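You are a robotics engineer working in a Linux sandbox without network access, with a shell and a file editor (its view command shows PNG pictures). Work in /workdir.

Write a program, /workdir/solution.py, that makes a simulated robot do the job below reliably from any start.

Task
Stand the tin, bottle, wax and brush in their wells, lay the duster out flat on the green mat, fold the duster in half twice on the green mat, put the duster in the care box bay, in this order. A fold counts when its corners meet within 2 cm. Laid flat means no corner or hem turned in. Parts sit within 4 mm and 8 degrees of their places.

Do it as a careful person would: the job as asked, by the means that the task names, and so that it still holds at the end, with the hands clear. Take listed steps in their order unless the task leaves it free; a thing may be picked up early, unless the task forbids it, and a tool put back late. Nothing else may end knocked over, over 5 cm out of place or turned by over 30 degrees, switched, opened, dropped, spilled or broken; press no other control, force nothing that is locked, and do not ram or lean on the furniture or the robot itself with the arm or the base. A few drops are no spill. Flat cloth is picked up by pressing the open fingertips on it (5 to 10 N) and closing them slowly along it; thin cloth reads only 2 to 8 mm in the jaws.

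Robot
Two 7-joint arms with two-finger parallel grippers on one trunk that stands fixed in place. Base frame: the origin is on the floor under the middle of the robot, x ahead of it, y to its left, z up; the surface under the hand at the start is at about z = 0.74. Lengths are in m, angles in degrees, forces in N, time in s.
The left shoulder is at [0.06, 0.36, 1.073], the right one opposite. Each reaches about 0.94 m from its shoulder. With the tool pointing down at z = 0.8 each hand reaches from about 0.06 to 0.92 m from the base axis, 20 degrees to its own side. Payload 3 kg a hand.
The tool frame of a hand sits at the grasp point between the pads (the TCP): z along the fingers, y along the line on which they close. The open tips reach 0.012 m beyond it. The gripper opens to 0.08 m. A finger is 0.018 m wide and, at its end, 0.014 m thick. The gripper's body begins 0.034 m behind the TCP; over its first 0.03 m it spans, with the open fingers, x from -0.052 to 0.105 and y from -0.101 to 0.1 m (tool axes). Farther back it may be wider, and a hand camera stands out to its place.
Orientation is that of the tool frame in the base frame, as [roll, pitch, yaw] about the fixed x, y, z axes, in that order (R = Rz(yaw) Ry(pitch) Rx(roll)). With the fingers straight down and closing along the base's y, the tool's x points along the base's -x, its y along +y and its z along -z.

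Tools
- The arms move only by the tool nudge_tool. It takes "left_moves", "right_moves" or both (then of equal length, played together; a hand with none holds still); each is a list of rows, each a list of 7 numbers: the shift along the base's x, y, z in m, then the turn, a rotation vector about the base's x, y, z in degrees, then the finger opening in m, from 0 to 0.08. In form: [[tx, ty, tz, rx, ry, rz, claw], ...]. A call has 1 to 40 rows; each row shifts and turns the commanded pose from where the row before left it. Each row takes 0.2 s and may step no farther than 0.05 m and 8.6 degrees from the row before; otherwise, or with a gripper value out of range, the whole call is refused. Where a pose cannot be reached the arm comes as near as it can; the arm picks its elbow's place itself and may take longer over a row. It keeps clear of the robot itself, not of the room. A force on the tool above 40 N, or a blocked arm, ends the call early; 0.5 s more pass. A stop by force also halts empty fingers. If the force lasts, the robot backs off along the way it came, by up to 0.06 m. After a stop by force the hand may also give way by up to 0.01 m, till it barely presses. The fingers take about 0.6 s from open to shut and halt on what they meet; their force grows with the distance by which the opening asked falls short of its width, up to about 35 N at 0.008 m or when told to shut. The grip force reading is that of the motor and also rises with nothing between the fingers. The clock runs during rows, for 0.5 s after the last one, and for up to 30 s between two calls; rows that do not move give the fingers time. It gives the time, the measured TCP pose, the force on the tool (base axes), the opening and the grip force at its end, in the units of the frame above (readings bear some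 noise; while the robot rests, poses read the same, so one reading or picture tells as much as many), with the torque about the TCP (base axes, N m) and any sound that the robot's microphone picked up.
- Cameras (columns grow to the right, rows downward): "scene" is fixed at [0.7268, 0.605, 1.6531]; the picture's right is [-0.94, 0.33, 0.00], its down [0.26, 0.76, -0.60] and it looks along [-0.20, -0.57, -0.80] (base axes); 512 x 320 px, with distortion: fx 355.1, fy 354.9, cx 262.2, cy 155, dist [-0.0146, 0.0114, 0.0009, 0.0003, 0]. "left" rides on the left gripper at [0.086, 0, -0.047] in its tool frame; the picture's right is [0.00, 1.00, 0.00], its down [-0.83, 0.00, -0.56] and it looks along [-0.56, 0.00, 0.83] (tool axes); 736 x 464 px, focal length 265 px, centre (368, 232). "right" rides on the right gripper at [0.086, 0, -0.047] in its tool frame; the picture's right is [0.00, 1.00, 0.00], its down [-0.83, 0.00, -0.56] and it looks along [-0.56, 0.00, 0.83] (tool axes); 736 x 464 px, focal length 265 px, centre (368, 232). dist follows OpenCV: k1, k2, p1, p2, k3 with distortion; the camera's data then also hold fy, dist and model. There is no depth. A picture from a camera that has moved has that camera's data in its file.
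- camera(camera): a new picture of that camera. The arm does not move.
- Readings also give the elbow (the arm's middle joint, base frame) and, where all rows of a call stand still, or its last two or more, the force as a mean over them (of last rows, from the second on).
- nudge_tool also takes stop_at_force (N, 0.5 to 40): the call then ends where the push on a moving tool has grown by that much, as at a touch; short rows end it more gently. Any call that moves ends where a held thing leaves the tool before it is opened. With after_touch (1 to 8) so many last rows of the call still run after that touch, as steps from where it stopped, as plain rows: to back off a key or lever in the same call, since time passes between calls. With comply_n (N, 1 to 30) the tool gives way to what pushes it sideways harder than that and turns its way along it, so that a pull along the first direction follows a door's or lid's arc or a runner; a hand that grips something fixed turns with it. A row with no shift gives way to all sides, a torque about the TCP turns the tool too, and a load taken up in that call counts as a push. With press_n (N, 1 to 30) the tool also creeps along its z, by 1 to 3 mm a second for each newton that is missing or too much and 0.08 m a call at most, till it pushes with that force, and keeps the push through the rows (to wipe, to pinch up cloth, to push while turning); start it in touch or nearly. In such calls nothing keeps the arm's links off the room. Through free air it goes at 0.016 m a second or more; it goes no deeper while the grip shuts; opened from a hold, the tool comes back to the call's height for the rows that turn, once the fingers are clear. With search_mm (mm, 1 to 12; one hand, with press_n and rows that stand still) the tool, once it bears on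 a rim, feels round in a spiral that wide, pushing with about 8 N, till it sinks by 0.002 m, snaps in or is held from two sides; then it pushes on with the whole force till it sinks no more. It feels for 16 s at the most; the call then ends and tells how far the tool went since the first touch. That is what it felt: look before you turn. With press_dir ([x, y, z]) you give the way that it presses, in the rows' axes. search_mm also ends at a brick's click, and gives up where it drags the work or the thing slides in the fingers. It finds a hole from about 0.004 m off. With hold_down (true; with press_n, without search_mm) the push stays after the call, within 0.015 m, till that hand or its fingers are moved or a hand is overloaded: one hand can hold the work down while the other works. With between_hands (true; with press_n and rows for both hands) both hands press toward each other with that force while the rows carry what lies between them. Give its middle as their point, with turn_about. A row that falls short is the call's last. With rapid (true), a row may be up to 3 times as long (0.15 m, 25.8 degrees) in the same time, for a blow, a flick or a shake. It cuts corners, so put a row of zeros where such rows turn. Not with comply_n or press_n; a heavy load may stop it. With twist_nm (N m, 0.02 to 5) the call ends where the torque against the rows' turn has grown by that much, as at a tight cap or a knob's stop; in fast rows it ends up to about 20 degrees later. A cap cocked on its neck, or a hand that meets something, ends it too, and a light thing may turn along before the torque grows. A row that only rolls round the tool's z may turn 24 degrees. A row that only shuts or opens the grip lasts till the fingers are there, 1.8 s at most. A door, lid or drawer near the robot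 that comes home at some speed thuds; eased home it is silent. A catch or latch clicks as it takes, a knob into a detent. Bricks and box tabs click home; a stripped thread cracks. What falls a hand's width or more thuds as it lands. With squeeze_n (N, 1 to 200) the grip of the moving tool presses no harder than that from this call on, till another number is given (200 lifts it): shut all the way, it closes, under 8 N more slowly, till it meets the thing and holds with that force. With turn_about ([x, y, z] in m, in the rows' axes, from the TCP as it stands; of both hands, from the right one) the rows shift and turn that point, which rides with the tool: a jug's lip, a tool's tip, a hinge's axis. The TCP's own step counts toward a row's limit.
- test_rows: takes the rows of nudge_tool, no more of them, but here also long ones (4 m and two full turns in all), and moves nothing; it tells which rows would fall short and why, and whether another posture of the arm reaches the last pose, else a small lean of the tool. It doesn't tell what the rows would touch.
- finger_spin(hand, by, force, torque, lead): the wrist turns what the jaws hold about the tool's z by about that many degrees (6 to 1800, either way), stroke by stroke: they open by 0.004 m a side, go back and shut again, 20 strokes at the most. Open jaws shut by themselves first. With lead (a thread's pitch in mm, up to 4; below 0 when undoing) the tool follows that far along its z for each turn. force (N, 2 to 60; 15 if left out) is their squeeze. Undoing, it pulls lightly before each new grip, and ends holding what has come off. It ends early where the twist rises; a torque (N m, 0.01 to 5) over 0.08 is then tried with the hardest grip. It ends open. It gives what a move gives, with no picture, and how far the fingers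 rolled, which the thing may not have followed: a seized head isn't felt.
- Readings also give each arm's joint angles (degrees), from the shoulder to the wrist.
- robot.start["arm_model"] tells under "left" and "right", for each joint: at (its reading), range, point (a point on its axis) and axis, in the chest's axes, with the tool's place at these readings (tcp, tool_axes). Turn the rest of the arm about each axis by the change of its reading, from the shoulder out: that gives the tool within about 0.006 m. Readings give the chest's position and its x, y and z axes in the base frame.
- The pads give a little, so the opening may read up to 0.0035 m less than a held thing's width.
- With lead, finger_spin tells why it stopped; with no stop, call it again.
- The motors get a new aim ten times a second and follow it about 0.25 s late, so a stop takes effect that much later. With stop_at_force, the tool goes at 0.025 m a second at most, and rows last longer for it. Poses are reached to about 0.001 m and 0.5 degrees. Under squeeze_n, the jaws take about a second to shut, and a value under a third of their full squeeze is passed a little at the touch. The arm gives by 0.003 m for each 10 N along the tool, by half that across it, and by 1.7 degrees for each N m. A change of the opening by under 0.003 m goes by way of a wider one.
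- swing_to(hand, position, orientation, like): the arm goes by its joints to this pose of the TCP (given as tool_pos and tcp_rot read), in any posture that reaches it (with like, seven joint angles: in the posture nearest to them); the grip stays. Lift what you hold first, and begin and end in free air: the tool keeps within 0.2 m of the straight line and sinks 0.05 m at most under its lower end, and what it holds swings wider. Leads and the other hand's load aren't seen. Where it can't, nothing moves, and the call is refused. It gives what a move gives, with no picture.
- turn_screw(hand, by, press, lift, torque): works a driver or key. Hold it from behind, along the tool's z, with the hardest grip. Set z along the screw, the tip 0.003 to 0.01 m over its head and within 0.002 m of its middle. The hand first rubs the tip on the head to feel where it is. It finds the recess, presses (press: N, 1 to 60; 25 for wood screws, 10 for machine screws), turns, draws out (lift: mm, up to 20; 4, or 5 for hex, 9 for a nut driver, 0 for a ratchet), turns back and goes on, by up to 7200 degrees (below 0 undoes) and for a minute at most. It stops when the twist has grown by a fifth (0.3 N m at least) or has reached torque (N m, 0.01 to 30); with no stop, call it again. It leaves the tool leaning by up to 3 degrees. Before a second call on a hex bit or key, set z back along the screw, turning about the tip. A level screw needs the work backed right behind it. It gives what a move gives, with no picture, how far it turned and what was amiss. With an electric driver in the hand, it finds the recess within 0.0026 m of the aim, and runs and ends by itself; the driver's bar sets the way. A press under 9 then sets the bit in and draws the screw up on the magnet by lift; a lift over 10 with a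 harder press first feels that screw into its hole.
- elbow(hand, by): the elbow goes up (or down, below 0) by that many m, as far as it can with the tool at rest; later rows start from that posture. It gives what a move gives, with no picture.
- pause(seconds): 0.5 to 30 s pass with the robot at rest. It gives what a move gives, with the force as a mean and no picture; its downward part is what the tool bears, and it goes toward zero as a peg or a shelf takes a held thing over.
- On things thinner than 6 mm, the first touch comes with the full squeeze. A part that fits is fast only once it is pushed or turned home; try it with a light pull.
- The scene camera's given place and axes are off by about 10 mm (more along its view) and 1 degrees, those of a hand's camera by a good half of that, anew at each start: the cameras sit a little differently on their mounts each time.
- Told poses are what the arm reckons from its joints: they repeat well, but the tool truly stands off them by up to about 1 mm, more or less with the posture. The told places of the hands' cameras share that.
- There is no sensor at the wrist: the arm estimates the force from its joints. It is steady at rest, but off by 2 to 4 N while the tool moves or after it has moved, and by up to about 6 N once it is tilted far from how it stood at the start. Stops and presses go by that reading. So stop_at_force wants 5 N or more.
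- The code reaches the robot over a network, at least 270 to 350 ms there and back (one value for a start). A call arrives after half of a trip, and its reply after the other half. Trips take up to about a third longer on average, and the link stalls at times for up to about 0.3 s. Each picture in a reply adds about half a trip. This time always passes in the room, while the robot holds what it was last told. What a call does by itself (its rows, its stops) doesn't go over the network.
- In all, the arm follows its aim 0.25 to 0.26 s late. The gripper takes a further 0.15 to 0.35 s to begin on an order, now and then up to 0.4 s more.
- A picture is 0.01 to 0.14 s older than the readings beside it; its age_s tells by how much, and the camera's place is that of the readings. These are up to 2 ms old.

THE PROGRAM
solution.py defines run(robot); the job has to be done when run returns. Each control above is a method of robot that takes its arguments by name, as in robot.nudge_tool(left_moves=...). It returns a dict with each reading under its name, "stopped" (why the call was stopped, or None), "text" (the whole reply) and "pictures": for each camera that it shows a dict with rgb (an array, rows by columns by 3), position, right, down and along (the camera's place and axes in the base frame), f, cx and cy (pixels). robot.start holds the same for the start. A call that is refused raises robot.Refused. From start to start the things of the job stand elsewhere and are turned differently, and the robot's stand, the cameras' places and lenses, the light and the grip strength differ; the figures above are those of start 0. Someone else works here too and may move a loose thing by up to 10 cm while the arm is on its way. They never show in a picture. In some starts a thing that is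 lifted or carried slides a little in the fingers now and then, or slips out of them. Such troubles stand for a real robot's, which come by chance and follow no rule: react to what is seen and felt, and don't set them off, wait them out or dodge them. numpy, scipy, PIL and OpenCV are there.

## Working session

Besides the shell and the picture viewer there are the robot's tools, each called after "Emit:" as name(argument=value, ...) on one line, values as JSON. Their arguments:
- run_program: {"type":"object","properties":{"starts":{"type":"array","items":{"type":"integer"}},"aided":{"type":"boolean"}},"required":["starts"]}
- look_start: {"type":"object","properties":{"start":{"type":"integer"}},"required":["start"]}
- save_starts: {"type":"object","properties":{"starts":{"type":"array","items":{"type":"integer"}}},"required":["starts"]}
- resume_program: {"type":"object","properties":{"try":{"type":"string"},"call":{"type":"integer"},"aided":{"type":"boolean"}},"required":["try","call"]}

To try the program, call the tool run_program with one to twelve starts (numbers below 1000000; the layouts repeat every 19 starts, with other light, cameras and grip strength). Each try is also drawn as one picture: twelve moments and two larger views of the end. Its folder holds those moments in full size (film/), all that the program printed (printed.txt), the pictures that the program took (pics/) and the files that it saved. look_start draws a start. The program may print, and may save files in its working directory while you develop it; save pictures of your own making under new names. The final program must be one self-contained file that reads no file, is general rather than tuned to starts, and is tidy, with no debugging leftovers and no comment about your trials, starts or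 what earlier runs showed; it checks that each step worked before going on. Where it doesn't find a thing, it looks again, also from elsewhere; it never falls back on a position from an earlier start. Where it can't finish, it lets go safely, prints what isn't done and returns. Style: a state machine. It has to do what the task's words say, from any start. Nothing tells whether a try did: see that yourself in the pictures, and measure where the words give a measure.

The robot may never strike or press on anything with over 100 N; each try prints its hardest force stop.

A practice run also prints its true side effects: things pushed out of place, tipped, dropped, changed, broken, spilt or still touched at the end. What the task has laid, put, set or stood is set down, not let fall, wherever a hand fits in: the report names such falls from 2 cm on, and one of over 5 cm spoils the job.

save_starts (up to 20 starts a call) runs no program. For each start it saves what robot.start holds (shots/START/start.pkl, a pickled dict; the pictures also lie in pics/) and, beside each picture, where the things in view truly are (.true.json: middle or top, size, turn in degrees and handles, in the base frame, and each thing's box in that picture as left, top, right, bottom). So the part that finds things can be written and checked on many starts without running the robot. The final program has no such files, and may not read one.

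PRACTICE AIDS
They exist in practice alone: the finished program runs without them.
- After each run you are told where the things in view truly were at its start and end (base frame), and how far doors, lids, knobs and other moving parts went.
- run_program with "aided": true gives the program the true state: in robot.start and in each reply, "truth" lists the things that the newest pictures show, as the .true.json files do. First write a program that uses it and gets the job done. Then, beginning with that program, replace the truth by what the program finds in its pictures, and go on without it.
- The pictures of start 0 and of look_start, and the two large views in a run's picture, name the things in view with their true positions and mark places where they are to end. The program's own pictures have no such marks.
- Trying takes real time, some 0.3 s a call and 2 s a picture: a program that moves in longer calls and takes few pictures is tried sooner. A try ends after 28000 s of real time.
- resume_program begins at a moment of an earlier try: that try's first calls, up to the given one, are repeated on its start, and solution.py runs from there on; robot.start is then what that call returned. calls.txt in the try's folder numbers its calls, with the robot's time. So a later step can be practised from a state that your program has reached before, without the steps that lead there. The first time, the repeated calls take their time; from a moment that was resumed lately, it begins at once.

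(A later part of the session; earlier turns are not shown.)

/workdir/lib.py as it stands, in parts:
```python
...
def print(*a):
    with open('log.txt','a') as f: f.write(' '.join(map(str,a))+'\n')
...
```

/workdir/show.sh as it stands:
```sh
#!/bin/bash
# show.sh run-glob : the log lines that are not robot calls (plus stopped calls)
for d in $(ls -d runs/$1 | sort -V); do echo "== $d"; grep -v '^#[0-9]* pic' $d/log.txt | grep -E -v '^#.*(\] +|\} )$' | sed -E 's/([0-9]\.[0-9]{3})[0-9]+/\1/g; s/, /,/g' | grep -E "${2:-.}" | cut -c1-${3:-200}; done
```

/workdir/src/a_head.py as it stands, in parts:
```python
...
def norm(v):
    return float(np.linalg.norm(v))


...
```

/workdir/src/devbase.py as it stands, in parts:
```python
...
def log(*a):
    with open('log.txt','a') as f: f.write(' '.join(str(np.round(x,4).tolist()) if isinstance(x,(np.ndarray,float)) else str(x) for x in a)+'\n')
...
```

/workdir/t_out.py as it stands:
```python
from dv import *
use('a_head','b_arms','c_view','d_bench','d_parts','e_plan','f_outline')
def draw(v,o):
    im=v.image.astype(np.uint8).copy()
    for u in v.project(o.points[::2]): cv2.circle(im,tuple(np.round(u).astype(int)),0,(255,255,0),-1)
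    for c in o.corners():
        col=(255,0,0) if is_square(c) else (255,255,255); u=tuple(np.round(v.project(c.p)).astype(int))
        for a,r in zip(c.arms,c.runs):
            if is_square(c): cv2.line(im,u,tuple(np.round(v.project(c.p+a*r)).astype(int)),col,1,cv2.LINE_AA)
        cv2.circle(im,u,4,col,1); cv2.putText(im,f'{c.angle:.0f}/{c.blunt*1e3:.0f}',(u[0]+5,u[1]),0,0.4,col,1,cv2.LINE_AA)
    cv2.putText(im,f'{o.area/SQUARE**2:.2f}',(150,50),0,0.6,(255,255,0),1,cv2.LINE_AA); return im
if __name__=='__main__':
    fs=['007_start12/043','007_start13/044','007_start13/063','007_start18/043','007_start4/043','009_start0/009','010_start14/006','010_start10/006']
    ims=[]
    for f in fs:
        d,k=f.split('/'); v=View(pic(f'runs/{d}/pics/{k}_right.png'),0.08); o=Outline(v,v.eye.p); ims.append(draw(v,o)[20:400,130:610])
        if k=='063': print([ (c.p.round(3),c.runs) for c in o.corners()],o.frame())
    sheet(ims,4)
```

Emit:
run_program(starts=[3,7,8,9,11,15,17,4], aided=true)

```text
start 3: the program ran to its end; ended at 306 s after 105 calls; force stops 0; side effects: none; picture: runs/025_start3/film.png
truly, at the start (base frame, m): dubbin tin middle [0.465, 0.283, 0.754], turned -109.0 degrees; oil bottle middle [0.442, 0.139, 0.779], turned 144.0 degrees; wax block middle [0.477, 0.006, 0.757], turned 159.0 degrees; horsehair brush middle [0.498, -0.071, 0.757], turned -122.0 degrees; duster middle [0.62, -0.273, 0.759], its own corners [[0.615, -0.166, 0.741], [0.624, -0.263, 0.741], [0.706, -0.378, 0.741], [0.566, -0.225, 0.741]], 20% lying open; green mat top [0.628, -0.23, 0.74], turned -90.0 degrees; care box bay top [0.641, 0.095, 0.746], turned -90.0 degrees; wooden care box middle [0.678, 0.095, 0.753], turned -90.0 degrees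; order box lid flap middle [0.648, 0.438, 0.741], turned to 0.0 degrees (shut 90.0, open 0.0); pocket panel middle [0.718, -0.545, 0.759], turned -90.0 degrees; order box lid middle [0.648, 0.541, 0.741], turned to 0.0 degrees (shut 90.0, open 0.0); order box right lid wing middle [0.539, 0.538, 0.741], turned to 0.0 degrees (shut 90.0, open 0.0); flap panel middle [0.808, -0.545, 0.759], turned -90.0 degrees; order box left lid wing middle [0.757, 0.538, 0.741], turned to 0.0 degrees (shut 90.0, open 0.0); ring tab middle [0.913, -0.467, 0.759], turned -90.0 degrees
truly, at the end (base frame, m): dubbin tin middle [0.465, 0.283, 0.754], turned -109.0 degrees; oil bottle middle [0.442, 0.139, 0.779], turned 144.0 degrees; wax block middle [0.477, 0.006, 0.757], turned 159.0 degrees; horsehair brush middle [0.499, -0.068, 0.757], turned -119.0 degrees; duster middle [0.635, 0.086, 0.752], its own corners [[0.542, 0.11, 0.762], [0.579, 0.162, 0.757], [0.565, 0.159, 0.751], [0.57, 0.155, 0.747]], 27% lying open; green mat top [0.628, -0.23, 0.74], turned -90.0 degrees; care box bay top [0.641, 0.095, 0.746], turned -90.0 degrees; wooden care box middle [0.678, 0.095, 0.753], turned -90.0 degrees; pocket panel middle [0.718, -0.545, 0.759], turned -90.0 degrees
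truly, parts that move: order box lid flap turns from 90 (shut) to 0 (open) degrees: 0 at the start, 0 to 0 on the way, 0 at the end; order box lid turns from 90 (shut) to 0 (open) degrees: 0 at the start, 0 to 0 on the way, 0 at the end; order box right lid wing turns from 90 (shut) to 0 (open) degrees: 0 at the start, 0 to 0 on the way, 0 at the end; order box left lid wing turns from 90 (shut) to 0 (open) degrees: 0 at the start, 0 to 0 on the way, 0 at the end; order box right back ear turns from 90 (shut) to 0 (open) degrees: 0 at the start, 0 to 0 on the way, 0 at the end; order box right side turns from 90 (shut) to 0 (open) degrees: 0 at the start, 0 to 0 on the way, 0 at the end; order box back wall turns from 90 (shut) to 0 (open) degrees: -0 at the start, -0 to -0 on the way, -0 at the end; order box right front ear turns from 90 (shut) to 0 (open) degrees: -0 at the start, -0 to -0 on the way, -0 at the end

start 7: the program ran to its end; ended at 422 s after 140 calls; force stops 0; side effects: none; picture: runs/025_start7/film.png
truly, at the start (base frame, m): dubbin tin middle [0.538, 0.155, 0.754], turned -83.0 degrees; oil bottle middle [0.626, 0.274, 0.779], turned -161.0 degrees; wax block middle [0.545, 0.091, 0.757], turned -13.0 degrees; horsehair brush middle [0.506, 0.237, 0.757], turned 115.0 degrees; duster middle [0.71, -0.206, 0.761], its own corners [[0.635, -0.095, 0.744], [0.692, -0.233, 0.741], [0.85, -0.225, 0.741], [0.631, -0.231, 0.754]], 22% lying open; green mat top [0.678, -0.23, 0.74], turned -90.0 degrees; care box bay top [0.691, 0.095, 0.746], turned -90.0 degrees; wooden care box middle [0.728, 0.095, 0.753], turned -90.0 degrees; order box lid flap middle [0.698, 0.437, 0.741], turned to 0.0 degrees (shut 90.0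, open 0.0); order box right lid wing middle [0.589, 0.538, 0.741], turned to 0.0 degrees (shut 90.0, open 0.0); order box lid middle [0.698, 0.541, 0.741], turned to 0.0 degrees (shut 90.0, open 0.0); pocket panel middle [0.768, -0.545, 0.759], turned -90.0 degrees; order box left lid wing middle [0.807, 0.537, 0.741], turned to 0.0 degrees (shut 90.0, open 0.0)
truly, at the end (base frame, m): dubbin tin middle [0.538, 0.155, 0.754], turned -83.0 degrees; oil bottle middle [0.626, 0.274, 0.779], turned -161.0 degrees; wax block middle [0.545, 0.091, 0.757], turned -13.0 degrees; horsehair brush middle [0.506, 0.237, 0.757], turned 115.0 degrees; duster middle [0.693, 0.075, 0.754], its own corners [[0.617, 0.15, 0.749], [0.646, 0.16, 0.748], [0.644, 0.158, 0.747], [0.655, 0.146, 0.747]], 26% lying open; green mat top [0.678, -0.23, 0.74], turned -90.0 degrees; care box bay top [0.691, 0.095, 0.746], turned -90.0 degrees; order box right back ear middle [0.58, 0.65, 0.741], turned to 0.0 degrees (shut 90.0, open 0.0); order box right lid wing middle [0.589, 0.538, 0.741], turned to 0.0 degrees (shut 90.0, open 0.0); order box right side middle [0.58, 0.761, 0.741], turned to 0.0 degrees (shut 90.0, open 0.0); order box lid middle [0.698, 0.541, 0.741], turned to 0.0 degrees (shut 90.0, open 0.0); order box back wall middle [0.698, 0.649, 0.741], turned to -0.0 degrees (shut 90.0, open 0.0); order box lid flap middle [0.698, 0.437, 0.741], turned to 0.0 degrees (shut 90.0, open 0.0); order box right front ear middle [0.58, 0.873, 0.741], turned to -0.0 degrees (shut 90.0, open 0.0); order box middle [0.698, 0.761, 0.741], turned 180.0 degrees
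truly, parts that move: order box lid flap turns from 90 (shut) to 0 (open) degrees: 0 at the start, 0 to 0 on the way, 0 at the end; order box right lid wing turns from 90 (shut) to 0 (open) degrees: 0 at the start, 0 to 0 on the way, 0 at the end; order box lid turns from 90 (shut) to 0 (open) degrees: 0 at the start, 0 to 0 on the way, 0 at the end; order box left lid wing turns from 90 (shut) to 0 (open) degrees: 0 at the start, 0 to 0 on the way, 0 at the end; order box right back ear turns from 90 (shut) to 0 (open) degrees: 0 at the start, 0 to 0 on the way, 0 at the end; order box right side turns from 90 (shut) to 0 (open) degrees: 0 at the start, 0 to 0 on the way, 0 at the end; order box back wall turns from 90 (shut) to 0 (open) degrees: -0 at the start, -0 to -0 on the way, -0 at the end; order box right front ear turns from 90 (shut) to 0 (open) degrees: -0 at the start, -0 to -0 on the way, -0 at the end
Setback: the fingers took up no cloth
The job is done.

start 8: the program ran to its end; ended at 247 s after 92 calls; force stops 0; side effects: care cloth on the floor; picture: runs/025_start8/film.png
truly, at the start (base frame, m): dubbin tin middle [0.371, 0.16, 0.754], turned -75.0 degrees; oil bottle middle [0.418, 0.233, 0.779], turned -56.0 degrees; wax block middle [0.428, 0.323, 0.757], turned 18.0 degrees; horsehair brush middle [0.427, 0.025, 0.757], turned 47.0 degrees; duster middle [0.543, -0.191, 0.764], its own corners [[0.525, -0.079, 0.741], [0.509, -0.202, 0.741], [0.632, -0.244, 0.743], [0.49, -0.17, 0.755]], 17% lying open; green mat top [0.578, -0.18, 0.74], turned -90.0 degrees; care box bay top [0.591, 0.145, 0.746], turned -90.0 degrees; wooden care box middle [0.628, 0.145, 0.753], turned -90.0 degrees; order box lid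 flap middle [0.598, 0.487, 0.741], turned to 0.0 degrees (shut 90.0, open 0.0); order box right lid wing middle [0.489, 0.588, 0.741], turned to 0.0 degrees (shut 90.0, open 0.0); order box lid middle [0.598, 0.591, 0.741], turned to 0.0 degrees (shut 90.0, open 0.0); order box left lid wing middle [0.707, 0.588, 0.741], turned to 0.0 degrees (shut 90.0, open 0.0)
truly, at the end (base frame, m): dubbin tin middle [0.371, 0.16, 0.754], turned -75.0 degrees; oil bottle middle [0.418, 0.233, 0.779], turned -56.0 degrees; wax block middle [0.428, 0.323, 0.757], turned 18.0 degrees; horsehair brush middle [0.427, 0.025, 0.757], turned 47.0 degrees; duster middle [0.332, -0.053, 0.013], its own corners [[0.244, 0.095, 0.001], [0.387, 0.026, 0.002], [0.38, -0.218, 0.014], [0.391, 0.033, 0.005]], 34% lying open; green mat top [0.578, -0.18, 0.74], turned -90.0 degrees; care box bay top [0.591, 0.145, 0.746], turned -90.0 degrees; pocket panel middle [0.668, -0.495, 0.759], turned -90.0 degrees; order box right lid wing middle [0.489, 0.588, 0.741], turned to 0.0 degrees (shut 90.0, open 0.0)
truly, parts that move: order box lid flap turns from 90 (shut) to 0 (open) degrees: 0 at the start, 0 to 0 on the way, 0 at the end; order box right lid wing turns from 90 (shut) to 0 (open) degrees: 0 at the start, 0 to 0 on the way, 0 at the end; order box lid turns from 90 (shut) to 0 (open) degrees: 0 at the start, 0 to 0 on the way, 0 at the end; order box left lid wing turns from 90 (shut) to 0 (open) degrees: 0 at the start, 0 to 0 on the way, 0 at the end; order box back wall turns from 90 (shut) to 0 (open) degrees: -0 at the start, -0 to -0 on the way, -0 at the end; order box left back ear turns from 90 (shut) to 0 (open) degrees: 0 at the start, 0 to 0 on the way, 0 at the end
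Setback: the fingers took up no cloth
Setback: the left arm fell short
Setback: the way for the duster is out of reach
Setback: the duster is not wholly in sight

start 9: the program ran to its end; ended at 314 s after 100 calls; force stops 0; side effects: none; picture: runs/025_start9/film.png
truly, at the start (base frame, m): dubbin tin middle [0.49, 0.147, 0.754], turned -65.0 degrees; oil bottle middle [0.472, 0.238, 0.779], turned -149.0 degrees; wax block middle [0.578, 0.203, 0.757], turned 14.0 degrees; horsehair brush middle [0.536, -0.051, 0.757], turned -78.0 degrees; duster middle [0.676, -0.336, 0.756], its own corners [[0.683, -0.201, 0.745], [0.684, -0.308, 0.741], [0.772, -0.44, 0.741], [0.565, -0.34, 0.741]], 33% lying open; green mat top [0.678, -0.28, 0.74], turned -90.0 degrees; care box bay top [0.691, 0.045, 0.746], turned -90.0 degrees; order box lid flap middle [0.698, 0.387, 0.741], turned to 0.0 degrees (shut 90.0, open 0.0); wooden care box middle [0.728, 0.045, 0.753], turned -90.0 degrees; order box right lid wing middle [0.589, 0.488, 0.741], turned to 0.0 degrees (shut 90.0, open 0.0); order box lid middle [0.698, 0.491, 0.741], turned to 0.0 degrees (shut 90.0, open 0.0)
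truly, at the end (base frame, m): dubbin tin middle [0.49, 0.147, 0.754], turned -65.0 degrees; oil bottle middle [0.472, 0.238, 0.779], turned -149.0 degrees; wax block middle [0.578, 0.203, 0.757], turned 14.0 degrees; horsehair brush middle [0.536, -0.051, 0.757], turned -78.0 degrees; duster middle [0.684, 0.027, 0.756], its own corners [[0.622, 0.102, 0.75], [0.614, 0.056, 0.747], [0.608, 0.09, 0.748], [0.623, 0.091, 0.749]], 24% lying open; green mat top [0.678, -0.28, 0.74], turned -90.0 degrees; care box bay top [0.691, 0.045, 0.746], turned -90.0 degrees; order box right back ear middle [0.58, 0.6, 0.741], turned to 0.0 degrees (shut 90.0, open 0.0); order box right lid wing middle [0.589, 0.488, 0.741], turned to 0.0 degrees (shut 90.0, open 0.0); order box right side middle [0.58, 0.711, 0.741], turned to 0.0 degrees (shut 90.0, open 0.0); order box back wall middle [0.698, 0.599, 0.741], turned to -0.0 degrees (shut 90.0, open 0.0); order box right front ear middle [0.58, 0.823, 0.741], turned to -0.0 degrees (shut 90.0, open 0.0); order box lid middle [0.698, 0.491, 0.741], turned to 0.0 degrees (shut 90.0, open 0.0); order box middle [0.698, 0.711, 0.741], turned 180.0 degrees
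truly, parts that move: order box lid flap turns from 90 (shut) to 0 (open) degrees: 0 at the start, 0 to 0 on the way, 0 at the end; order box right lid wing turns from 90 (shut) to 0 (open) degrees: 0 at the start, 0 to 0 on the way, 0 at the end; order box lid turns from 90 (shut) to 0 (open) degrees: 0 at the start, 0 to 0 on the way, 0 at the end; order box right back ear turns from 90 (shut) to 0 (open) degrees: 0 at the start, 0 to 0 on the way, 0 at the end; order box right side turns from 90 (shut) to 0 (open) degrees: 0 at the start, 0 to 0 on the way, 0 at the end; order box back wall turns from 90 (shut) to 0 (open) degrees: -0 at the start, -0 to -0 on the way, -0 at the end; order box right front ear turns from 90 (shut) to 0 (open) degrees: -0 at the start, -0 to -0 on the way, -0 at the end
The job is done.

start 11: the program ran to its end; ended at 317 s after 104 calls; force stops 0; side effects: none; picture: runs/025_start11/film.png
truly, at the start (base frame, m): dubbin tin middle [0.524, 0.153, 0.754], turned 169.0 degrees; oil bottle middle [0.675, 0.319, 0.779], turned 73.0 degrees; wax block middle [0.489, 0.269, 0.757], turned 35.0 degrees; horsehair brush middle [0.498, 0.059, 0.757], turned -84.0 degrees; duster middle [0.719, -0.186, 0.758], its own corners [[0.664, -0.093, 0.741], [0.699, -0.185, 0.741], [0.818, -0.221, 0.745], [0.644, -0.239, 0.741]], 24% lying open; green mat top [0.678, -0.18, 0.74], turned -90.0 degrees; care box bay top [0.691, 0.145, 0.746], turned -90.0 degrees; wooden care box middle [0.728, 0.145, 0.753], turned -90.0 degrees; pocket panel middle [0.768, -0.495, 0.759], turned -90.0 degrees; flap panel middle [0.858, -0.495, 0.759], turned -90.0 degrees
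truly, at the end (base frame, m): dubbin tin middle [0.524, 0.153, 0.754], turned 169.0 degrees; oil bottle middle [0.675, 0.319, 0.779], turned 73.0 degrees; wax block middle [0.489, 0.269, 0.757], turned 35.0 degrees; horsehair brush middle [0.498, 0.059, 0.757], turned -84.0 degrees; duster middle [0.688, 0.127, 0.753], its own corners [[0.625, 0.199, 0.749], [0.629, 0.201, 0.749], [0.623, 0.202, 0.747], [0.623, 0.185, 0.754]], 24% lying open; green mat top [0.678, -0.18, 0.74], turned -90.0 degrees; care box bay top [0.691, 0.146, 0.746], turned -90.0 degrees; order box right lid wing middle [0.589, 0.588, 0.741], turned to 0.0 degrees (shut 90.0, open 0.0); order box right back ear middle [0.58, 0.7, 0.741], turned to 0.0 degrees (shut 90.0, open 0.0); order box right side middle [0.58, 0.811, 0.741], turned to 0.0 degrees (shut 90.0, open 0.0); order box lid middle [0.698, 0.591, 0.741], turned to 0.0 degrees (shut 90.0, open 0.0); order box lid flap middle [0.698, 0.488, 0.741], turned to 0.0 degrees (shut 90.0, open 0.0); order box back wall middle [0.698, 0.699, 0.741], turned to -0.0 degrees (shut 90.0, open 0.0)
truly, parts that move: order box right lid wing turns from 90 (shut) to 0 (open) degrees: 0 at the start, 0 to 0 on the way, 0 at the end; order box right back ear turns from 90 (shut) to 0 (open) degrees: 0 at the start, 0 to 0 on the way, 0 at the end; order box right side turns from 90 (shut) to 0 (open) degrees: 0 at the start, 0 to 0 on the way, 0 at the end; order box lid turns from 90 (shut) to 0 (open) degrees: 0 at the start, 0 to 0 on the way, 0 at the end; order box lid flap turns from 90 (shut) to 0 (open) degrees: 0 at the start, 0 to 0 on the way, 0 at the end; order box back wall turns from 90 (shut) to 0 (open) degrees: -0 at the start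, -0 to -0 on the way, -0 at the end
Setback: the fingers took up no cloth
The job is done.

start 15: the program ran to its end; ended at 397 s after 123 calls; force stops 0; side effects: none; picture: runs/025_start15/film.png
truly, at the start (base frame, m): dubbin tin middle [0.496, 0.192, 0.754], turned 23.0 degrees; oil bottle middle [0.675, 0.307, 0.779], turned -80.0 degrees; wax block middle [0.533, 0.022, 0.757], turned -173.0 degrees; horsehair brush middle [0.49, 0.097, 0.757], turned 180.0 degrees; duster middle [0.653, -0.2, 0.759], its own corners [[0.592, -0.102, 0.741], [0.637, -0.202, 0.741], [0.78, -0.248, 0.754], [0.589, -0.199, 0.741]], 25% lying open; green mat top [0.678, -0.18, 0.74], turned -90.0 degrees; care box bay top [0.691, 0.145, 0.746], turned -90.0 degrees; wooden care box middle [0.728, 0.145, 0.753], turned -90.0 degrees
truly, at the end (base frame, m): dubbin tin middle [0.496, 0.192, 0.754], turned 23.0 degrees; oil bottle middle [0.675, 0.307, 0.779], turned -80.0 degrees; wax block middle [0.533, 0.022, 0.757], turned -173.0 degrees; horsehair brush middle [0.49, 0.097, 0.757], turned 180.0 degrees; duster middle [0.683, 0.136, 0.752], its own corners [[0.592, 0.171, 0.755], [0.618, 0.214, 0.75], [0.62, 0.216, 0.747], [0.63, 0.209, 0.747]], 27% lying open; green mat top [0.678, -0.18, 0.74], turned -90.0 degrees; care box bay top [0.691, 0.145, 0.746], turned -90.0 degrees; wooden care box middle [0.728, 0.145, 0.753], turned -90.0 degrees
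truly, parts that move: order box right lid wing turns from 90 (shut) to 0 (open) degrees: 0 at the start, 0 to 0 on the way, 0 at the end; order box right back ear turns from 90 (shut) to 0 (open) degrees: 0 at the start, 0 to 0 on the way, 0 at the end; order box right side turns from 90 (shut) to 0 (open) degrees: 0 at the start, 0 to 0 on the way, 0 at the end; order box lid turns from 90 (shut) to 0 (open) degrees: 0 at the start, 0 to 0 on the way, 0 at the end; order box lid flap turns from 90 (shut) to 0 (open) degrees: 0 at the start, 0 to 0 on the way, 0 at the end; order box back wall turns from 90 (shut) to 0 (open) degrees: -0 at the start, -0 to -0 on the way, -0 at the end

start 17: the program ran to its end; ended at 211 s after 71 calls; force stops 0; side effects: care cloth is still touched; picture: runs/025_start17/film.png
truly, at the start (base frame, m): dubbin tin middle [0.528, 0.32, 0.754], turned 103.0 degrees; oil bottle middle [0.617, 0.354, 0.779], turned 83.0 degrees; wax block middle [0.529, 0.245, 0.757], turned 122.0 degrees; horsehair brush middle [0.485, 0.165, 0.757], turned -151.0 degrees; duster middle [0.687, -0.172, 0.762], its own corners [[0.655, -0.062, 0.746], [0.669, -0.184, 0.741], [0.786, -0.202, 0.747], [0.617, -0.143, 0.741]], 19% lying open; green mat top [0.678, -0.13, 0.74], turned -90.0 degrees; care box bay top [0.691, 0.195, 0.746], turned -90.0 degrees; wooden care box middle [0.728, 0.195, 0.753], turned -90.0 degrees; order box lid flap middle [0.698, 0.537, 0.741], turned to 0.0 degrees (shut 90.0, open 0.0); order box right lid wing middle [0.589, 0.638, 0.741], turned to 0.0 degrees (shut 90.0, open 0.0)
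truly, at the end (base frame, m): dubbin tin middle [0.528, 0.32, 0.754], turned 103.0 degrees; oil bottle middle [0.617, 0.354, 0.779], turned 83.0 degrees; wax block middle [0.529, 0.245, 0.757], turned 122.0 degrees; horsehair brush middle [0.485, 0.165, 0.757], turned -151.0 degrees; duster middle [0.597, 0.078, 1.089], its own corners [[0.603, 0.014, 1.001], [0.605, 0.015, 1.03], [0.632, 0.016, 1.032], [0.594, 0.016, 1.03]], 8% lying open; green mat top [0.678, -0.13, 0.74], turned -90.0 degrees; care box bay top [0.691, 0.195, 0.746], turned -90.0 degrees
truly, parts that move: order box lid flap turns from 90 (shut) to 0 (open) degrees: 0 at the start, 0 to 0 on the way, 0 at the end; order box right lid wing turns from 90 (shut) to 0 (open) degrees: 0 at the start, 0 to 0 on the way, 0 at the end; order box right back ear turns from 90 (shut) to 0 (open) degrees: 0 at the start, 0 to 0 on the way, 0 at the end; order box lid turns from 90 (shut) to 0 (open) degrees: 0 at the start, 0 to 0 on the way, 0 at the end; order box right side turns from 90 (shut) to 0 (open) degrees: 0 at the start, 0 to 0 on the way, 0 at the end; order box back wall turns from 90 (shut) to 0 (open) degrees: -0 at the start, -0 to -0 on the way, -0 at the end
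Setback: the duster is not fully in the jaws
Setback: the duster is not fully in the jaws
Setback: the duster is not fully in the jaws
Setback: the duster is not fully in the jaws

start 4: the program ran to its end; ended at 397 s after 137 calls; force stops 1, the hardest at 40 N; side effects: none; picture: runs/025_start4/film.png
truly, at the start (base frame, m): dubbin tin middle [0.39, 0.327, 0.754], turned -102.0 degrees; oil bottle middle [0.54, 0.419, 0.779], turned -92.0 degrees; wax block middle [0.44, 0.245, 0.757], turned 98.0 degrees; horsehair brush middle [0.589, 0.079, 0.757], turned -108.0 degrees; duster middle [0.55, -0.101, 0.761], its own corners [[0.49, -0.003, 0.741], [0.542, -0.099, 0.741], [0.671, -0.155, 0.748], [0.484, -0.101, 0.741]], 22% lying open; green mat top [0.578, -0.08, 0.74], turned -90.0 degrees; care box bay top [0.591, 0.245, 0.746], turned -90.0 degrees; wooden care box middle [0.628, 0.245, 0.753], turned -90.0 degrees; order box lid flap middle [0.598, 0.587, 0.741], turned to 0.0 degrees (shut 90.0, open 0.0); pocket panel middle [0.668, -0.395, 0.759], turned -90.0 degrees; order box lid middle [0.598, 0.691, 0.741], turned to 0.0 degrees (shut 90.0, open 0.0); flap panel middle [0.758, -0.395, 0.759], turned -90.0 degrees; ring tab middle [0.863, -0.317, 0.759], turned -90.0 degrees; order box right lid wing middle [0.489, 0.688, 0.741], turned to 0.0 degrees (shut 90.0, open 0.0); order box left lid wing middle [0.707, 0.688, 0.741], turned to 0.0 degrees (shut 90.0, open 0.0)
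truly, at the end (base frame, m): dubbin tin middle [0.39, 0.327, 0.754], turned -102.0 degrees; oil bottle middle [0.54, 0.419, 0.779], turned -92.0 degrees; wax block middle [0.44, 0.245, 0.757], turned 98.0 degrees; horsehair brush middle [0.594, 0.08, 0.757], turned -104.0 degrees; duster middle [0.593, 0.242, 0.753], its own corners [[0.538, 0.33, 0.747], [0.55, 0.299, 0.766], [0.517, 0.301, 0.754], [0.547, 0.33, 0.747]], 28% lying open; green mat top [0.578, -0.08, 0.74], turned -90.0 degrees; care box bay top [0.591, 0.245, 0.746], turned -90.0 degrees; order box right lid wing middle [0.489, 0.688, 0.741], turned to 0.0 degrees (shut 90.0, open 0.0); order box lid flap middle [0.598, 0.587, 0.741], turned to 0.0 degrees (shut 90.0, open 0.0); order box lid middle [0.598, 0.691, 0.741], turned to 0.0 degrees (shut 90.0, open 0.0); order box right back ear middle [0.48, 0.8, 0.741], turned to 0.0 degrees (shut 90.0, open 0.0); order box back wall middle [0.598, 0.799, 0.741], turned to -0.0 degrees (shut 90.0, open 0.0); pocket panel middle [0.668, -0.395, 0.759], turned -90.0 degrees; order box left lid wing middle [0.707, 0.688, 0.741], turned to 0.0 degrees (shut 90.0, open 0.0); small satchel middle [0.75, -0.65, 0.77], turned -90.0 degrees; order box right side middle [0.48, 0.911, 0.741], turned to 0.0 degrees (shut 90.0, open 0.0)
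truly, parts that move: order box lid flap turns from 90 (shut) to 0 (open) degrees: 0 at the start, 0 to 0 on the way, 0 at the end; order box lid turns from 90 (shut) to 0 (open) degrees: 0 at the start, 0 to 0 on the way, 0 at the end; order box right lid wing turns from 90 (shut) to 0 (open) degrees: 0 at the start, 0 to 0 on the way, 0 at the end; order box left lid wing turns from 90 (shut) to 0 (open) degrees: 0 at the start, 0 to 0 on the way, 0 at the end; order box right back ear turns from 90 (shut) to 0 (open) degrees: 0 at the start, 0 to 0 on the way, 0 at the end; order box back wall turns from 90 (shut) to 0 (open) degrees: -0 at the start, -0 to -0 on the way, -0 at the end; order box right side turns from 90 (shut) to 0 (open) degrees: 0 at the start, 0 to 0 on the way, 0 at the end
Setback: the fingers took up no cloth
Setback: stopped in row 17 (left hand): the force on the tool passed its limit at 40 N (the readings are from after the stop); the commanded pose is now the measured one
Setback: the left arm fell short
The job is done.
```

```bash
cd /workdir; ./show.sh '025_*' 'ACT|SETB|taut|lifted' 64 | tr '\n' ';' | sed 's/== /\n/g'; python3 tops.py '025_*' 8 0.55
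```

```text
runs/025_start3;ACT tip [0.628,-0.184] [0.678,-0.378] 0.3;lifted [4.4,1.9];taut 0.306 True [0.0,-3.9,0.0] [0.6,3.7,1.4];ACT tip [0.672,-0.059] [0.518,-0.221] 0.345;lifted [2.4,1.9];taut 0.245 True [0.1,-4.3,-0.4] [-1.3,3.4,-0.1];ACT hem [0.454,-0.092] [0.445,-0.345] 0.527;lifted [1.9,2.7];ACT fold1;lifted [2.0,2.4];ACT fold2;lifted [3.6];ACT stow;lifted [4.100];
runs/025_start4;ACT tip [0.512,-0.011] [0.650,-0.150] 0.304;lifted [2.5,0.0];SETBACK the fingers took up no cloth;ACT tip [0.500,-0.007] [0.611,-0.182] 0.3;lifted [2.7,3.1];taut 0.380 False [-0.4,-4.8,0.3] [0.8,4.8,0.3];SETBACK stopped in row 17 (left hand): the force on the tool pas;ACT hem [0.420,-0.147] [0.543,-0.29] 0.452;lifted [2.3,2.9];SETBACK the left arm fell short;ACT tip [0.379,-0.161] [0.533,-0.350] 0.336;lifted [2.9,2.9];taut 0.277 True [0.0,-2.4,-0.3] [0.6,1.8,0.5];ACT hem [0.418,0.010] [0.443,-0.198] 0.537;lifted [2.5,2.5];ACT fold1;lifted [2.2,2.2];ACT fold2;lifted [7.0];ACT stow;lifted [3.4];
runs/025_start7;ACT tip [0.657,-0.105] [0.825,-0.226] 0.315;lifted [2.0,0.0];SETBACK the fingers took up no cloth;ACT tip [0.651,-0.104] [0.771,-0.256] 0.291;lifted [2.0,3.2];taut 0.334 True [0.7,-3.1,-0.7] [-0.1,4.2,-0.1];ACT tip [0.559,-0.283] [0.687,-0.426] 0.31;lifted [2.5,2.7];taut 0.202 True [-0.1,-2.6,-0.7] [1.6,4.4,-1.3];ACT hem [0.517,-0.159] [0.541,-0.359] 0.536;lifted [2.5,2.5];ACT hem [0.526,-0.110] [0.522,-0.325] 0.533;lifted [2.5,2.5];ACT fold1;lifted [2.5,2.5];ACT fold2;lifted [7.0];ACT stow;lifted [3.7];
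runs/025_start8;ACT tip [0.539,-0.096] [0.603,-0.247] 0.263;lifted [2.0,0.0];SETBACK the fingers took up no cloth;ACT tip [0.531,-0.100] [0.607,-0.220] 0.252;lifted [4.6,2.6];SETBACK the left arm fell short;ACT tip [0.500,-0.085] [0.513,-0.259] 0.279;lifted [4.6,2.9];taut 0.252 True [0.6,-5.2,0.7] [0.2,1.7,1.1];ACT tip [0.684,-0.042] [0.569,-0.269] 0.309;lifted [2.6,2.6];taut 0.381 False [2.2,-2.9,0.5] [1.4,0.1,1.5];SETBACK the way for the duster is out of reach;SETBACK the duster is not wholly in sight;
runs/025_start9;ACT drag [0.684,-0.206];lifted [3.2];ACT tip [0.654,-0.164] [0.545,-0.426] 0.312;lifted [2.6,3.2];taut 0.323 True [0.5,-3.2,0.1] [1.6,4.3,-0.8];ACT hem [0.552,-0.294] [0.687,-0.507] 0.519;lifted [2.6,2.6];ACT fold1;lifted [2.3,2.3];ACT fold2;lifted [7.2];ACT stow;lifted [4.100];
runs/025_start11;ACT tip [0.687,-0.088] [0.780,-0.298] 0.308;lifted [1.9,2.6];taut 0.317 True [-0.3,-4.9,-1.8] [0.3,5.5,0.5];ACT hem [0.694,-0.005] [0.526,-0.219] 0.52;lifted [2.4,0.0];SETBACK the fingers took up no cloth;ACT hem [0.672,-0.012] [0.515,-0.186] 0.497;lifted [2.6,2.2];ACT fold1;lifted [2.2,2.6];ACT fold2;lifted [7.8];ACT stow;lifted [7.8];
runs/025_start15;ACT tip [0.615,-0.105] [0.760,-0.243] 0.306;lifted [1.9,1.6];taut 0.383 False [-2.1,-1.1,1.2] [0.8,2.5,0.4];ACT tip [0.679,-0.010] [0.516,-0.172] 0.312;lifted [2.7,1.9];taut 0.250 True [-2.5,-3.2,-1.0] [0.2,2.7,-0.8];ACT hem [0.765,-0.041] [0.751,-0.253] 0.455;lifted [3.0,2.4];ACT hem [0.542,-0.057] [0.526,-0.256] 0.533;lifted [2.4,2.4];ACT fold1;lifted [2.2,2.4];ACT fold2;lifted [3.5];ACT stow;lifted [3.8];
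runs/025_start17;ACT tip [0.672,-0.087] [0.728,-0.249] 0.269;lifted [1.9,3.8];taut 0.273 True [-0.2,-4.3,-1.0] [1.5,2.9,-1.0];ACT hem [0.759,0.026] [0.578,-0.151] 0.518;lifted [2.4,2.4];ACT fold1;lifted [2.4,2.4];ACT fold2;lifted [2.9];SETBACK the duster is not fully in the jaws;SETBACK the duster is not fully in the jaws;SETBACK the duster is not fully in the jaws;SETBACK the duster is not fully in the jaws;62
```

View /workdir/v/m.png

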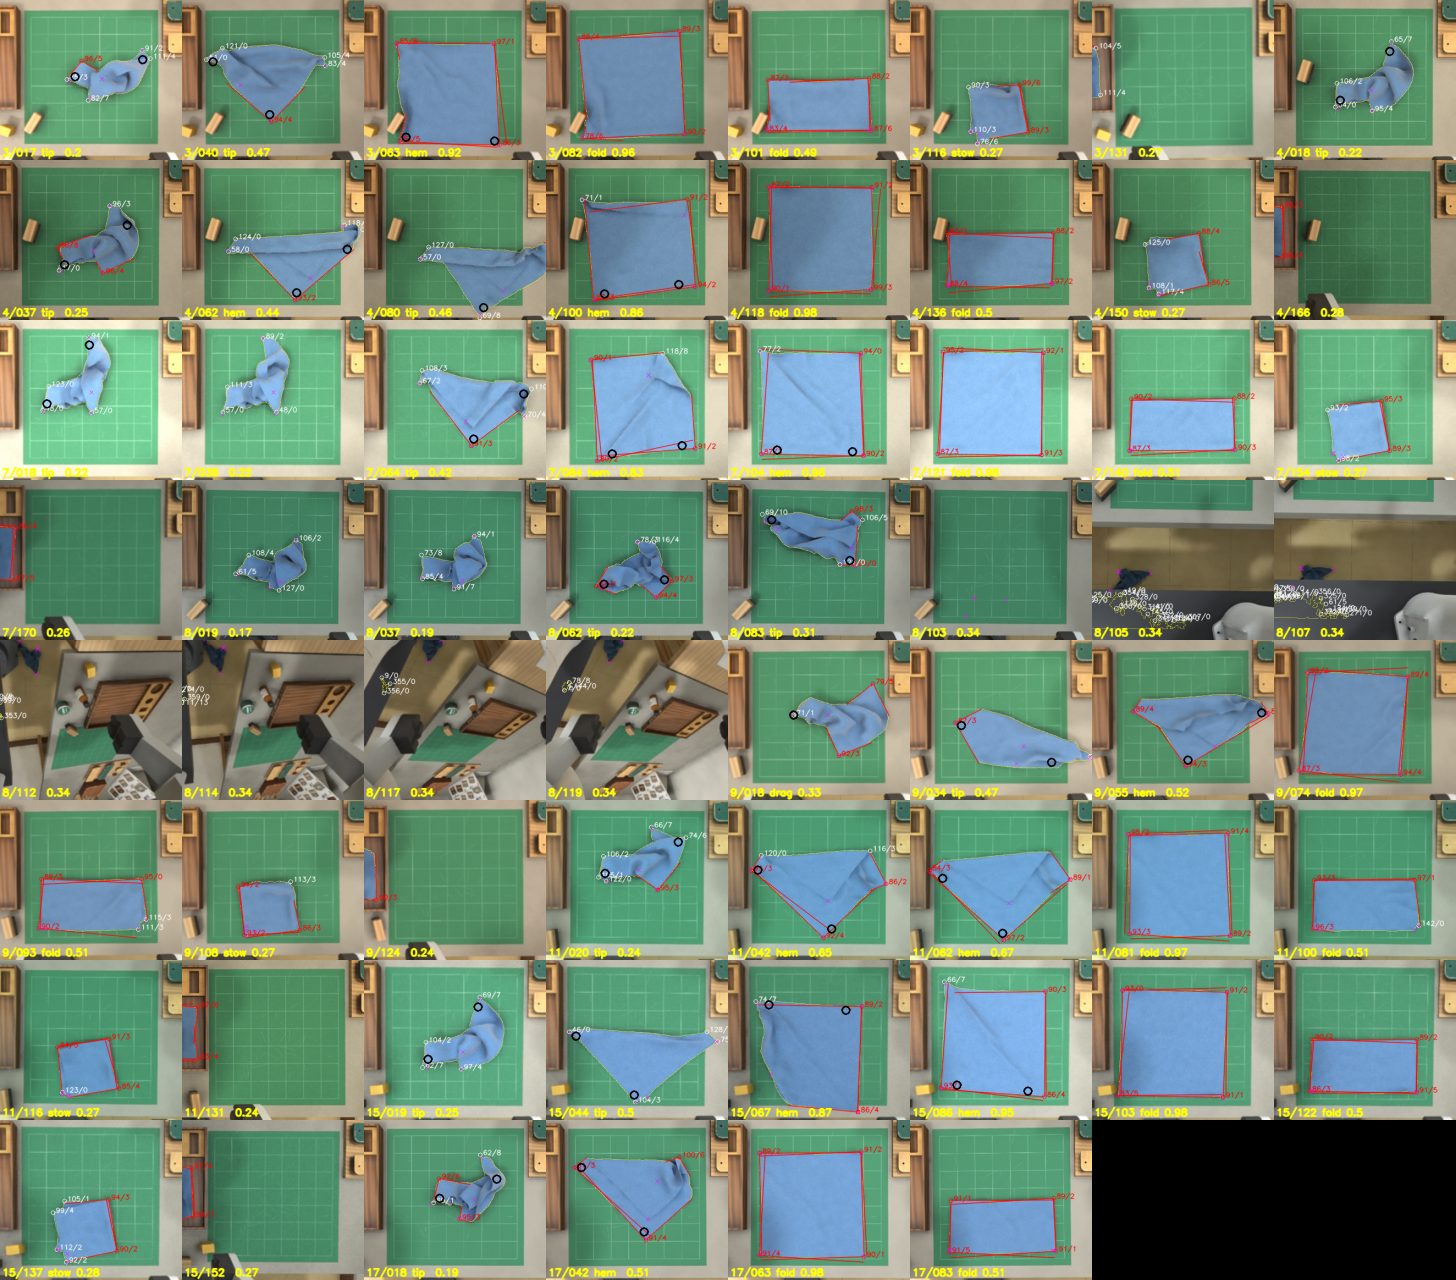

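```bash
cd /workdir && cat > folds.py <<'E'
# folds.py run-glob : true corners through the folds, relative to their mean, in mm
import glob,re,sys,numpy as np
for d in sorted(sum([glob.glob('runs/'+g) for g in sys.argv[1].split(',')],[]),key=lambda s:(s[:8],int(re.findall(r'\d+',s.split('start')[-1])[0]))):
    L=open(d+'/log.txt').read().split('\n'); print('==',d,L[0][8:][-150:]); stage=None; prev=''
    for l in L:
        if l.startswith('ACT'): 
            stage=l.split()[1] if 'fold' in l or 'stow' in l else None
            if stage=='fold1': print('  flat z',((c[:,2]-.74)*1e3).round().astype(int).tolist())
        if l.startswith('SETB') and stage: print('  ',l[:90])
        if l.startswith('lifted') or l.startswith('pinched') or l.startswith('hanging'): w=re.search(r'\[.*?\]',l); w=w and np.round(eval(w[0]),1).tolist()
        if 'TRUE' in l:
            c=np.array(eval(re.search(r'\[\[.*\]\]',l)[0])); tag=prev.split()[0]
            if stage and (tag=='outline' or len(sys.argv)>2 and tag in sys.argv[2]):
                D=np.linalg.norm(c[:,None]-c,axis=2)*1e3
                if stage=='fold1':
                    j=np.argsort(D[0])[1]; k=[i for i in range(1,4) if i!=j]; P=sorted([(0,j),k],key=lambda p:-c[p[0],1])
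                    s=' '.join(f'{D[a,b]:.0f} {((c[a]-c[b])*1e3*np.sign(c[a,2]-c[b,2]+1e-6)).round().astype(int).tolist()}' for a,b in P)
                else:
                    s=f'3D {D.max():.0f} xy {np.linalg.norm((c[:,None]-c)[...,:2],axis=2).max()*1e3:.0f} '+str(((c-[*np.median(c,0)[:2],.74])*1e3).round().astype(int).tolist())
                print(f'  {stage:5} {tag[:4]}',s,'top',round((float(l.split('top')[1].split()[0])-.74)*1e3),w)
        if not l.startswith('#') and l.strip() and 'TRUE' not in l: prev=l
        elif 'TRUE' in l: prev='x'
E
python3 folds.py '025_*' pinched,hanging,laid
```

```text
== runs/025_start3 {'skip': 1, 'layings': 6, 'setbacks': 4, 'once': 1}
  flat z [2, 1, 12, 3]
  fold1 pinc 245 [-245, -15, 1] 251 [251, 10, 8] top 20 [2.2, 2.6]
  fold1 hang 11 [-9, 5, 5] 20 [17, -7, 8] top 166 [2.0, 2.4]
  fold1 laid 5 [-3, 1, 4] 11 [-4, 8, 7] top 20 [2.0, 2.4]
  fold1 outl 6 [-3, 1, 5] 12 [-5, 8, 7] top 20 [2.0, 2.4]
  fold2 pinc 3D 256 xy 256 [[-16, 110, 9], [4, 130, 5], [3, -126, 1], [-3, -110, 11]] top 36 [4.6]
  fold2 hang 3D 45 xy 45 [[-29, 6, 42], [-2, 3, 15], [2, -3, 12], [2, -26, 33]] top 177 [3.6]
  fold2 laid 3D 38 xy 38 [[-23, -11, 5], [7, 12, 8], [3, 11, 3], [-3, -13, 1]] top 47 [3.6]
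  fold2 outl 3D 37 xy 37 [[-23, -10, 11], [7, 11, 7], [3, 10, 3], [-3, -14, 1]] top 42 [3.6]
  stow  pinc 3D 55 xy 54 [[-26, -32, 1], [6, 11, 11], [2, 12, 5], [-2, -12, 1]] top 43 [4.1]
  stow  hang 3D 71 xy 40 [[-26, -18, 114], [2, 12, 57], [-2, 6, 54], [5, -6, 51]] top 199 [4.1]
  stow  laid 3D 65 xy 65 [[-25, -48, 22], [12, 5, 18], [-2, 2, 11], [3, -2, 7]] top 46 [4.1]
  stow  outl 3D 64 xy 64 [[-25, -47, 22], [12, 5, 17], [-2, 2, 11], [3, -2, 7]] top 41 [4.1]
== runs/025_start4 {'skip': 1, 'layings': 6, 'setbacks': 4, 'once': 1, 'margin': 0.045}
  flat z [7, 10, 1, 7]
  fold1 pinc 248 [-248, -6, 4] 246 [246, -1, 6] top 23 [2.2, 2.2]
  fold1 hang 13 [11, 6, 1] 7 [-4, 2, 5] top 165 [2.2, 2.2]
  fold1 laid 16 [-1, -8, 14] 4 [0, 4, 2] top 21 [2.2, 2.2]
  fold1 outl 16 [-2, -8, 14] 4 [0, 4, 2] top 16 [2.2, 2.2]
  fold2 pinc 3D 255 xy 255 [[-2, 132, 2], [-6, 119, 13], [2, -119, 3], [2, -123, 1]] top 36 [8.6]
  fold2 hang 3D 43 xy 30 [[9, 5, 5], [-9, 14, 37], [-12, -13, 35], [14, -6, 6]] top 170 [7.0]
  fold2 laid 3D 45 xy 44 [[6, 14, 1], [-9, -14, 17], [-6, -20, 2], [20, 16, 1]] top 44 [7.0]
  fold2 outl 3D 44 xy 44 [[6, 14, 2], [-9, -14, 13], [-6, -20, 2], [20, 14, 1]] top 25 [7.0]
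  stow  pinc 3D 44 xy 43 [[4, 17, 1], [-4, -17, 16], [-8, -17, 8], [18, 18, 1]] top 37 [3.6]
  stow  hang 3D 52 xy 39 [[-2, 3, 34], [5, 27, 78], [-15, -6, 55], [2, -3, 36]] top 197 [3.4]
  stow  laid 3D 43 xy 42 [[-4, 15, 7], [10, -20, 23], [-25, -15, 14], [5, 15, 7]] top 50 [3.4]
  stow  outl 3D 42 xy 42 [[-4, 15, 7], [8, -17, 26], [-25, -15, 14], [5, 15, 7]] top 44 [3.4]
== runs/025_start7 {'skip': 1, 'layings': 6, 'setbacks': 4, 'once': 1, 'margin': 0.045}
  flat z [1, 15, 3, 1]
  fold1 pinc 244 [243, -9, 14] 254 [254, -8, 2] top 24 [2.7, 2.5]
  fold1 hang 16 [13, -6, 8] 7 [-4, 3, 5] top 165 [2.5, 2.5]
  fold1 laid 6 [-1, 5, 3] 4 [2, -4, 0] top 19 [2.5, 2.5]
  fold1 outl 6 [-1, 5, 3] 4 [2, -4, 0] top 14 [2.5, 2.5]
  fold2 pinc 3D 256 xy 256 [[-3, 123, 7], [0, 123, 1], [1, -133, 2], [0, -123, 2]] top 33 [8.3]
  fold2 hang 3D 47 xy 41 [[-10, 34, 30], [4, 1, 7], [1, -7, 8], [0, -1, 30]] top 169 [7.0]
  fold2 laid 3D 31 xy 31 [[-16, -6, 2], [4, 10, 2], [5, 6, 1], [-4, -20, 3]] top 47 [7.0]
  fold2 outl 3D 30 xy 30 [[-16, -7, 3], [4, 9, 2], [5, 7, 1], [-4, -20, 3]] top 35 [7.0]
  stow  pinc 3D 28 xy 28 [[-15, -9, 7], [4, 10, 2], [6, 9, 1], [-3, -17, 4]] top 52 [4.0]
  stow  hang 3D 34 xy 34 [[-28, 3, 72], [2, 1, 59], [-2, -1, 57], [5, -4, 67]] top 202 [3.7]
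  stow  laid 3D 45 xy 44 [[-34, -10, 13], [1, 8, 8], [-1, 6, 7], [10, -6, 7]] top 59 [3.7]
  stow  outl 3D 38 xy 38 [[-28, -4, 9], [1, 6, 8], [-1, 4, 7], [10, -8, 7]] top 40 [3.7]
== runs/025_start8 {'skip': 1, 'layings': 6, 'setbacks': 4, 'once': 1, 'margin': 0.045}
== runs/025_start9 {'skip': 1, 'layings': 6, 'setbacks': 4, 'once': 1}
  flat z [13, 1, 1, 17]
  fold1 pinc 250 [248, -28, 16] 227 [225, -25, 12] top 25 [4.6, 2.3]
  fold1 hang 28 [22, -17, 1] 46 [32, -22, 25] top 167 [2.3, 2.3]
  fold1 laid 15 [2, 15, 1] 29 [23, -18, 0] top 20 [2.3, 2.3]
  fold1 outl 14 [1, 14, 2] 29 [23, -18, 0] top 19 [2.3, 2.3]
  fold2 pinc 3D 261 xy 261 [[21, -137, 1], [-1, -116, 1], [-1, 123, 3], [1, 116, 1]] top 32 [8.1]
  fold2 hang 3D 39 xy 30 [[11, 3, 16], [-3, -24, 40], [-17, 1, 21], [2, -1, 15]] top 165 [7.2]
  fold2 laid 3D 32 xy 32 [[16, -1, 5], [-2, -27, 1], [-14, 1, 3], [3, 1, 1]] top 44 [7.2]
  fold2 outl 3D 32 xy 32 [[16, -1, 5], [-2, -27, 1], [-13, 1, 4], [3, 1, 1]] top 40 [7.2]
  stow  pinc 3D 32 xy 31 [[16, 8, 6], [-3, -17, 2], [-12, -3, 2], [2, 3, 2]] top 42 [4.3]
  stow  hang 3D 58 xy 57 [[1, 3, 59], [16, -49, 71], [-12, 1, 79], [0, -1, 75]] top 211 [4.1]
  stow  laid 3D 47 xy 47 [[4, 13, 11], [-3, -33, 8], [-9, -2, 7], [5, 2, 10]] top 46 [4.1]
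  stow  outl 3D 47 xy 47 [[4, 11, 10], [-4, -34, 7], [-10, -1, 8], [5, 1, 9]] top 38 [4.1]
== runs/025_start11 {'skip': 1, 'layings': 6, 'setbacks': 4, 'once': 1}
  flat z [15, 1, 1, 1]
  fold1 pinc 248 [247, 10, 13] 239 [239, 12, 0] top 25 [2.2, 2.6]
  fold1 hang 22 [15, 15, 6] 24 [3, -15, 19] top 166 [2.2, 2.6]
  fold1 laid 16 [-5, -15, 2] 21 [-14, 15, 4] top 21 [2.2, 2.6]
  fold1 outl 16 [-5, -15, 2] 18 [-12, 13, 2] top 14 [2.2, 2.6]
  fold2 pinc 3D 260 xy 260 [[2, 134, 1], [-2, -118, 5], [6, -126, 4], [-2, 118, 2]] top 28 [10.2]
  fold2 hang 3D 37 xy 34 [[6, 5, 13], [2, -5, 14], [-4, -23, 23], [-1, 11, 36]] top 167 [7.8]
  fold2 laid 3D 22 xy 21 [[3, 9, 2], [1, 7, 1], [-7, -7, 1], [-1, -12, 9]] top 32 [7.8]
  fold2 outl 3D 22 xy 21 [[3, 9, 2], [1, 7, 1], [-7, -7, 1], [-1, -12, 9]] top 31 [7.8]
  stow  pinc 3D 22 xy 21 [[2, 9, 2], [1, 7, 1], [-7, -7, 1], [-1, -12, 9]] top 32 [11.2]
  stow  hang 3D 34 xy 21 [[1, 7, 74], [4, -7, 73], [-2, -8, 65], [0, 13, 92]] top 205 [7.7]
  stow  laid 3D 22 xy 20 [[0, -2, 9], [4, 2, 9], [-1, 3, 7], [0, -17, 15]] top 45 [7.7]
  stow  outl 3D 18 xy 17 [[1, -1, 9], [5, 1, 9], [-1, 2, 7], [-1, -15, 14]] top 33 [7.7]
== runs/025_start15 {'skip': 1, 'layings': 6, 'setbacks': 4, 'once': 1, 'margin': 0.045}
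  flat z [6, 5, 4, 8]
  fold1 pinc 250 [-250, 7, 6] 254 [-254, 9, 5] top 19 [2.2, 2.4]
  fold1 hang 14 [-13, 5, 1] 21 [20, -6, 2] top 166 [2.2, 2.4]
  fold1 laid 7 [0, 2, 7] 10 [-3, 6, 7] top 20 [2.2, 2.4]
  fold1 outl 8 [0, 3, 7] 10 [-4, 6, 7] top 14 [2.2, 2.4]
  fold2 pinc 3D 252 xy 252 [[0, 120, 9], [1, 120, 1], [1, -132, 1], [-3, -120, 9]] top 33 [5.9]
  fold2 hang 3D 54 xy 49 [[-26, 27, 41], [3, 5, 9], [3, -5, 9], [-3, -16, 32]] top 174 [3.5]
  fold2 laid 3D 49 xy 49 [[-28, -14, 8], [5, 12, 4], [12, 14, 5], [-4, -12, 1]] top 48 [3.5]
  fold2 outl 3D 48 xy 48 [[-28, -13, 7], [5, 12, 3], [12, 14, 5], [-4, -12, 1]] top 25 [3.5]
  stow  pinc 3D 57 xy 56 [[-20, -32, 9], [4, 12, 3], [11, 15, 3], [-3, -12, 1]] top 37 [3.8]
  stow  hang 3D 65 xy 36 [[-21, 0, 105], [-2, 0, 56], [1, 0, 53], [13, -12, 51]] top 202 [3.8]
  stow  laid 3D 58 xy 58 [[-24, -47, 14], [-1, 3, 10], [1, 5, 8], [11, -3, 7]] top 46 [3.8]
  stow  outl 3D 54 xy 54 [[-27, -40, 15], [-1, 3, 10], [1, 5, 7], [11, -3, 7]] top 37 [3.8]
== runs/025_start17 {'skip': 1, 'layings': 6, 'setbacks': 4, 'once': 1}
  flat z [11, 10, 1, 2]
  fold1 pinc 246 [246, 4, 8] 249 [249, 7, 9] top 22 [2.4, 2.4]
  fold1 hang 20 [20, 2, 3] 36 [36, 4, 3] top 167 [2.4, 2.4]
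  fold1 laid 6 [-2, -4, 4] 6 [-2, -5, 3] top 20 [2.4, 2.4]
  fold1 outl 6 [-2, -4, 4] 6 [-1, -5, 3] top 12 [2.4, 2.4]
  fold2 pinc 3D 258 xy 258 [[3, 138, 2], [0, -115, 1], [-2, -120, 5], [0, 115, 4]] top 37 [2.9]
   SETBACK the duster is not fully in the jaws
   SETBACK the duster is not fully in the jaws
   SETBACK the duster is not fully in the jaws
   SETBACK the duster is not fully in the jaws
```

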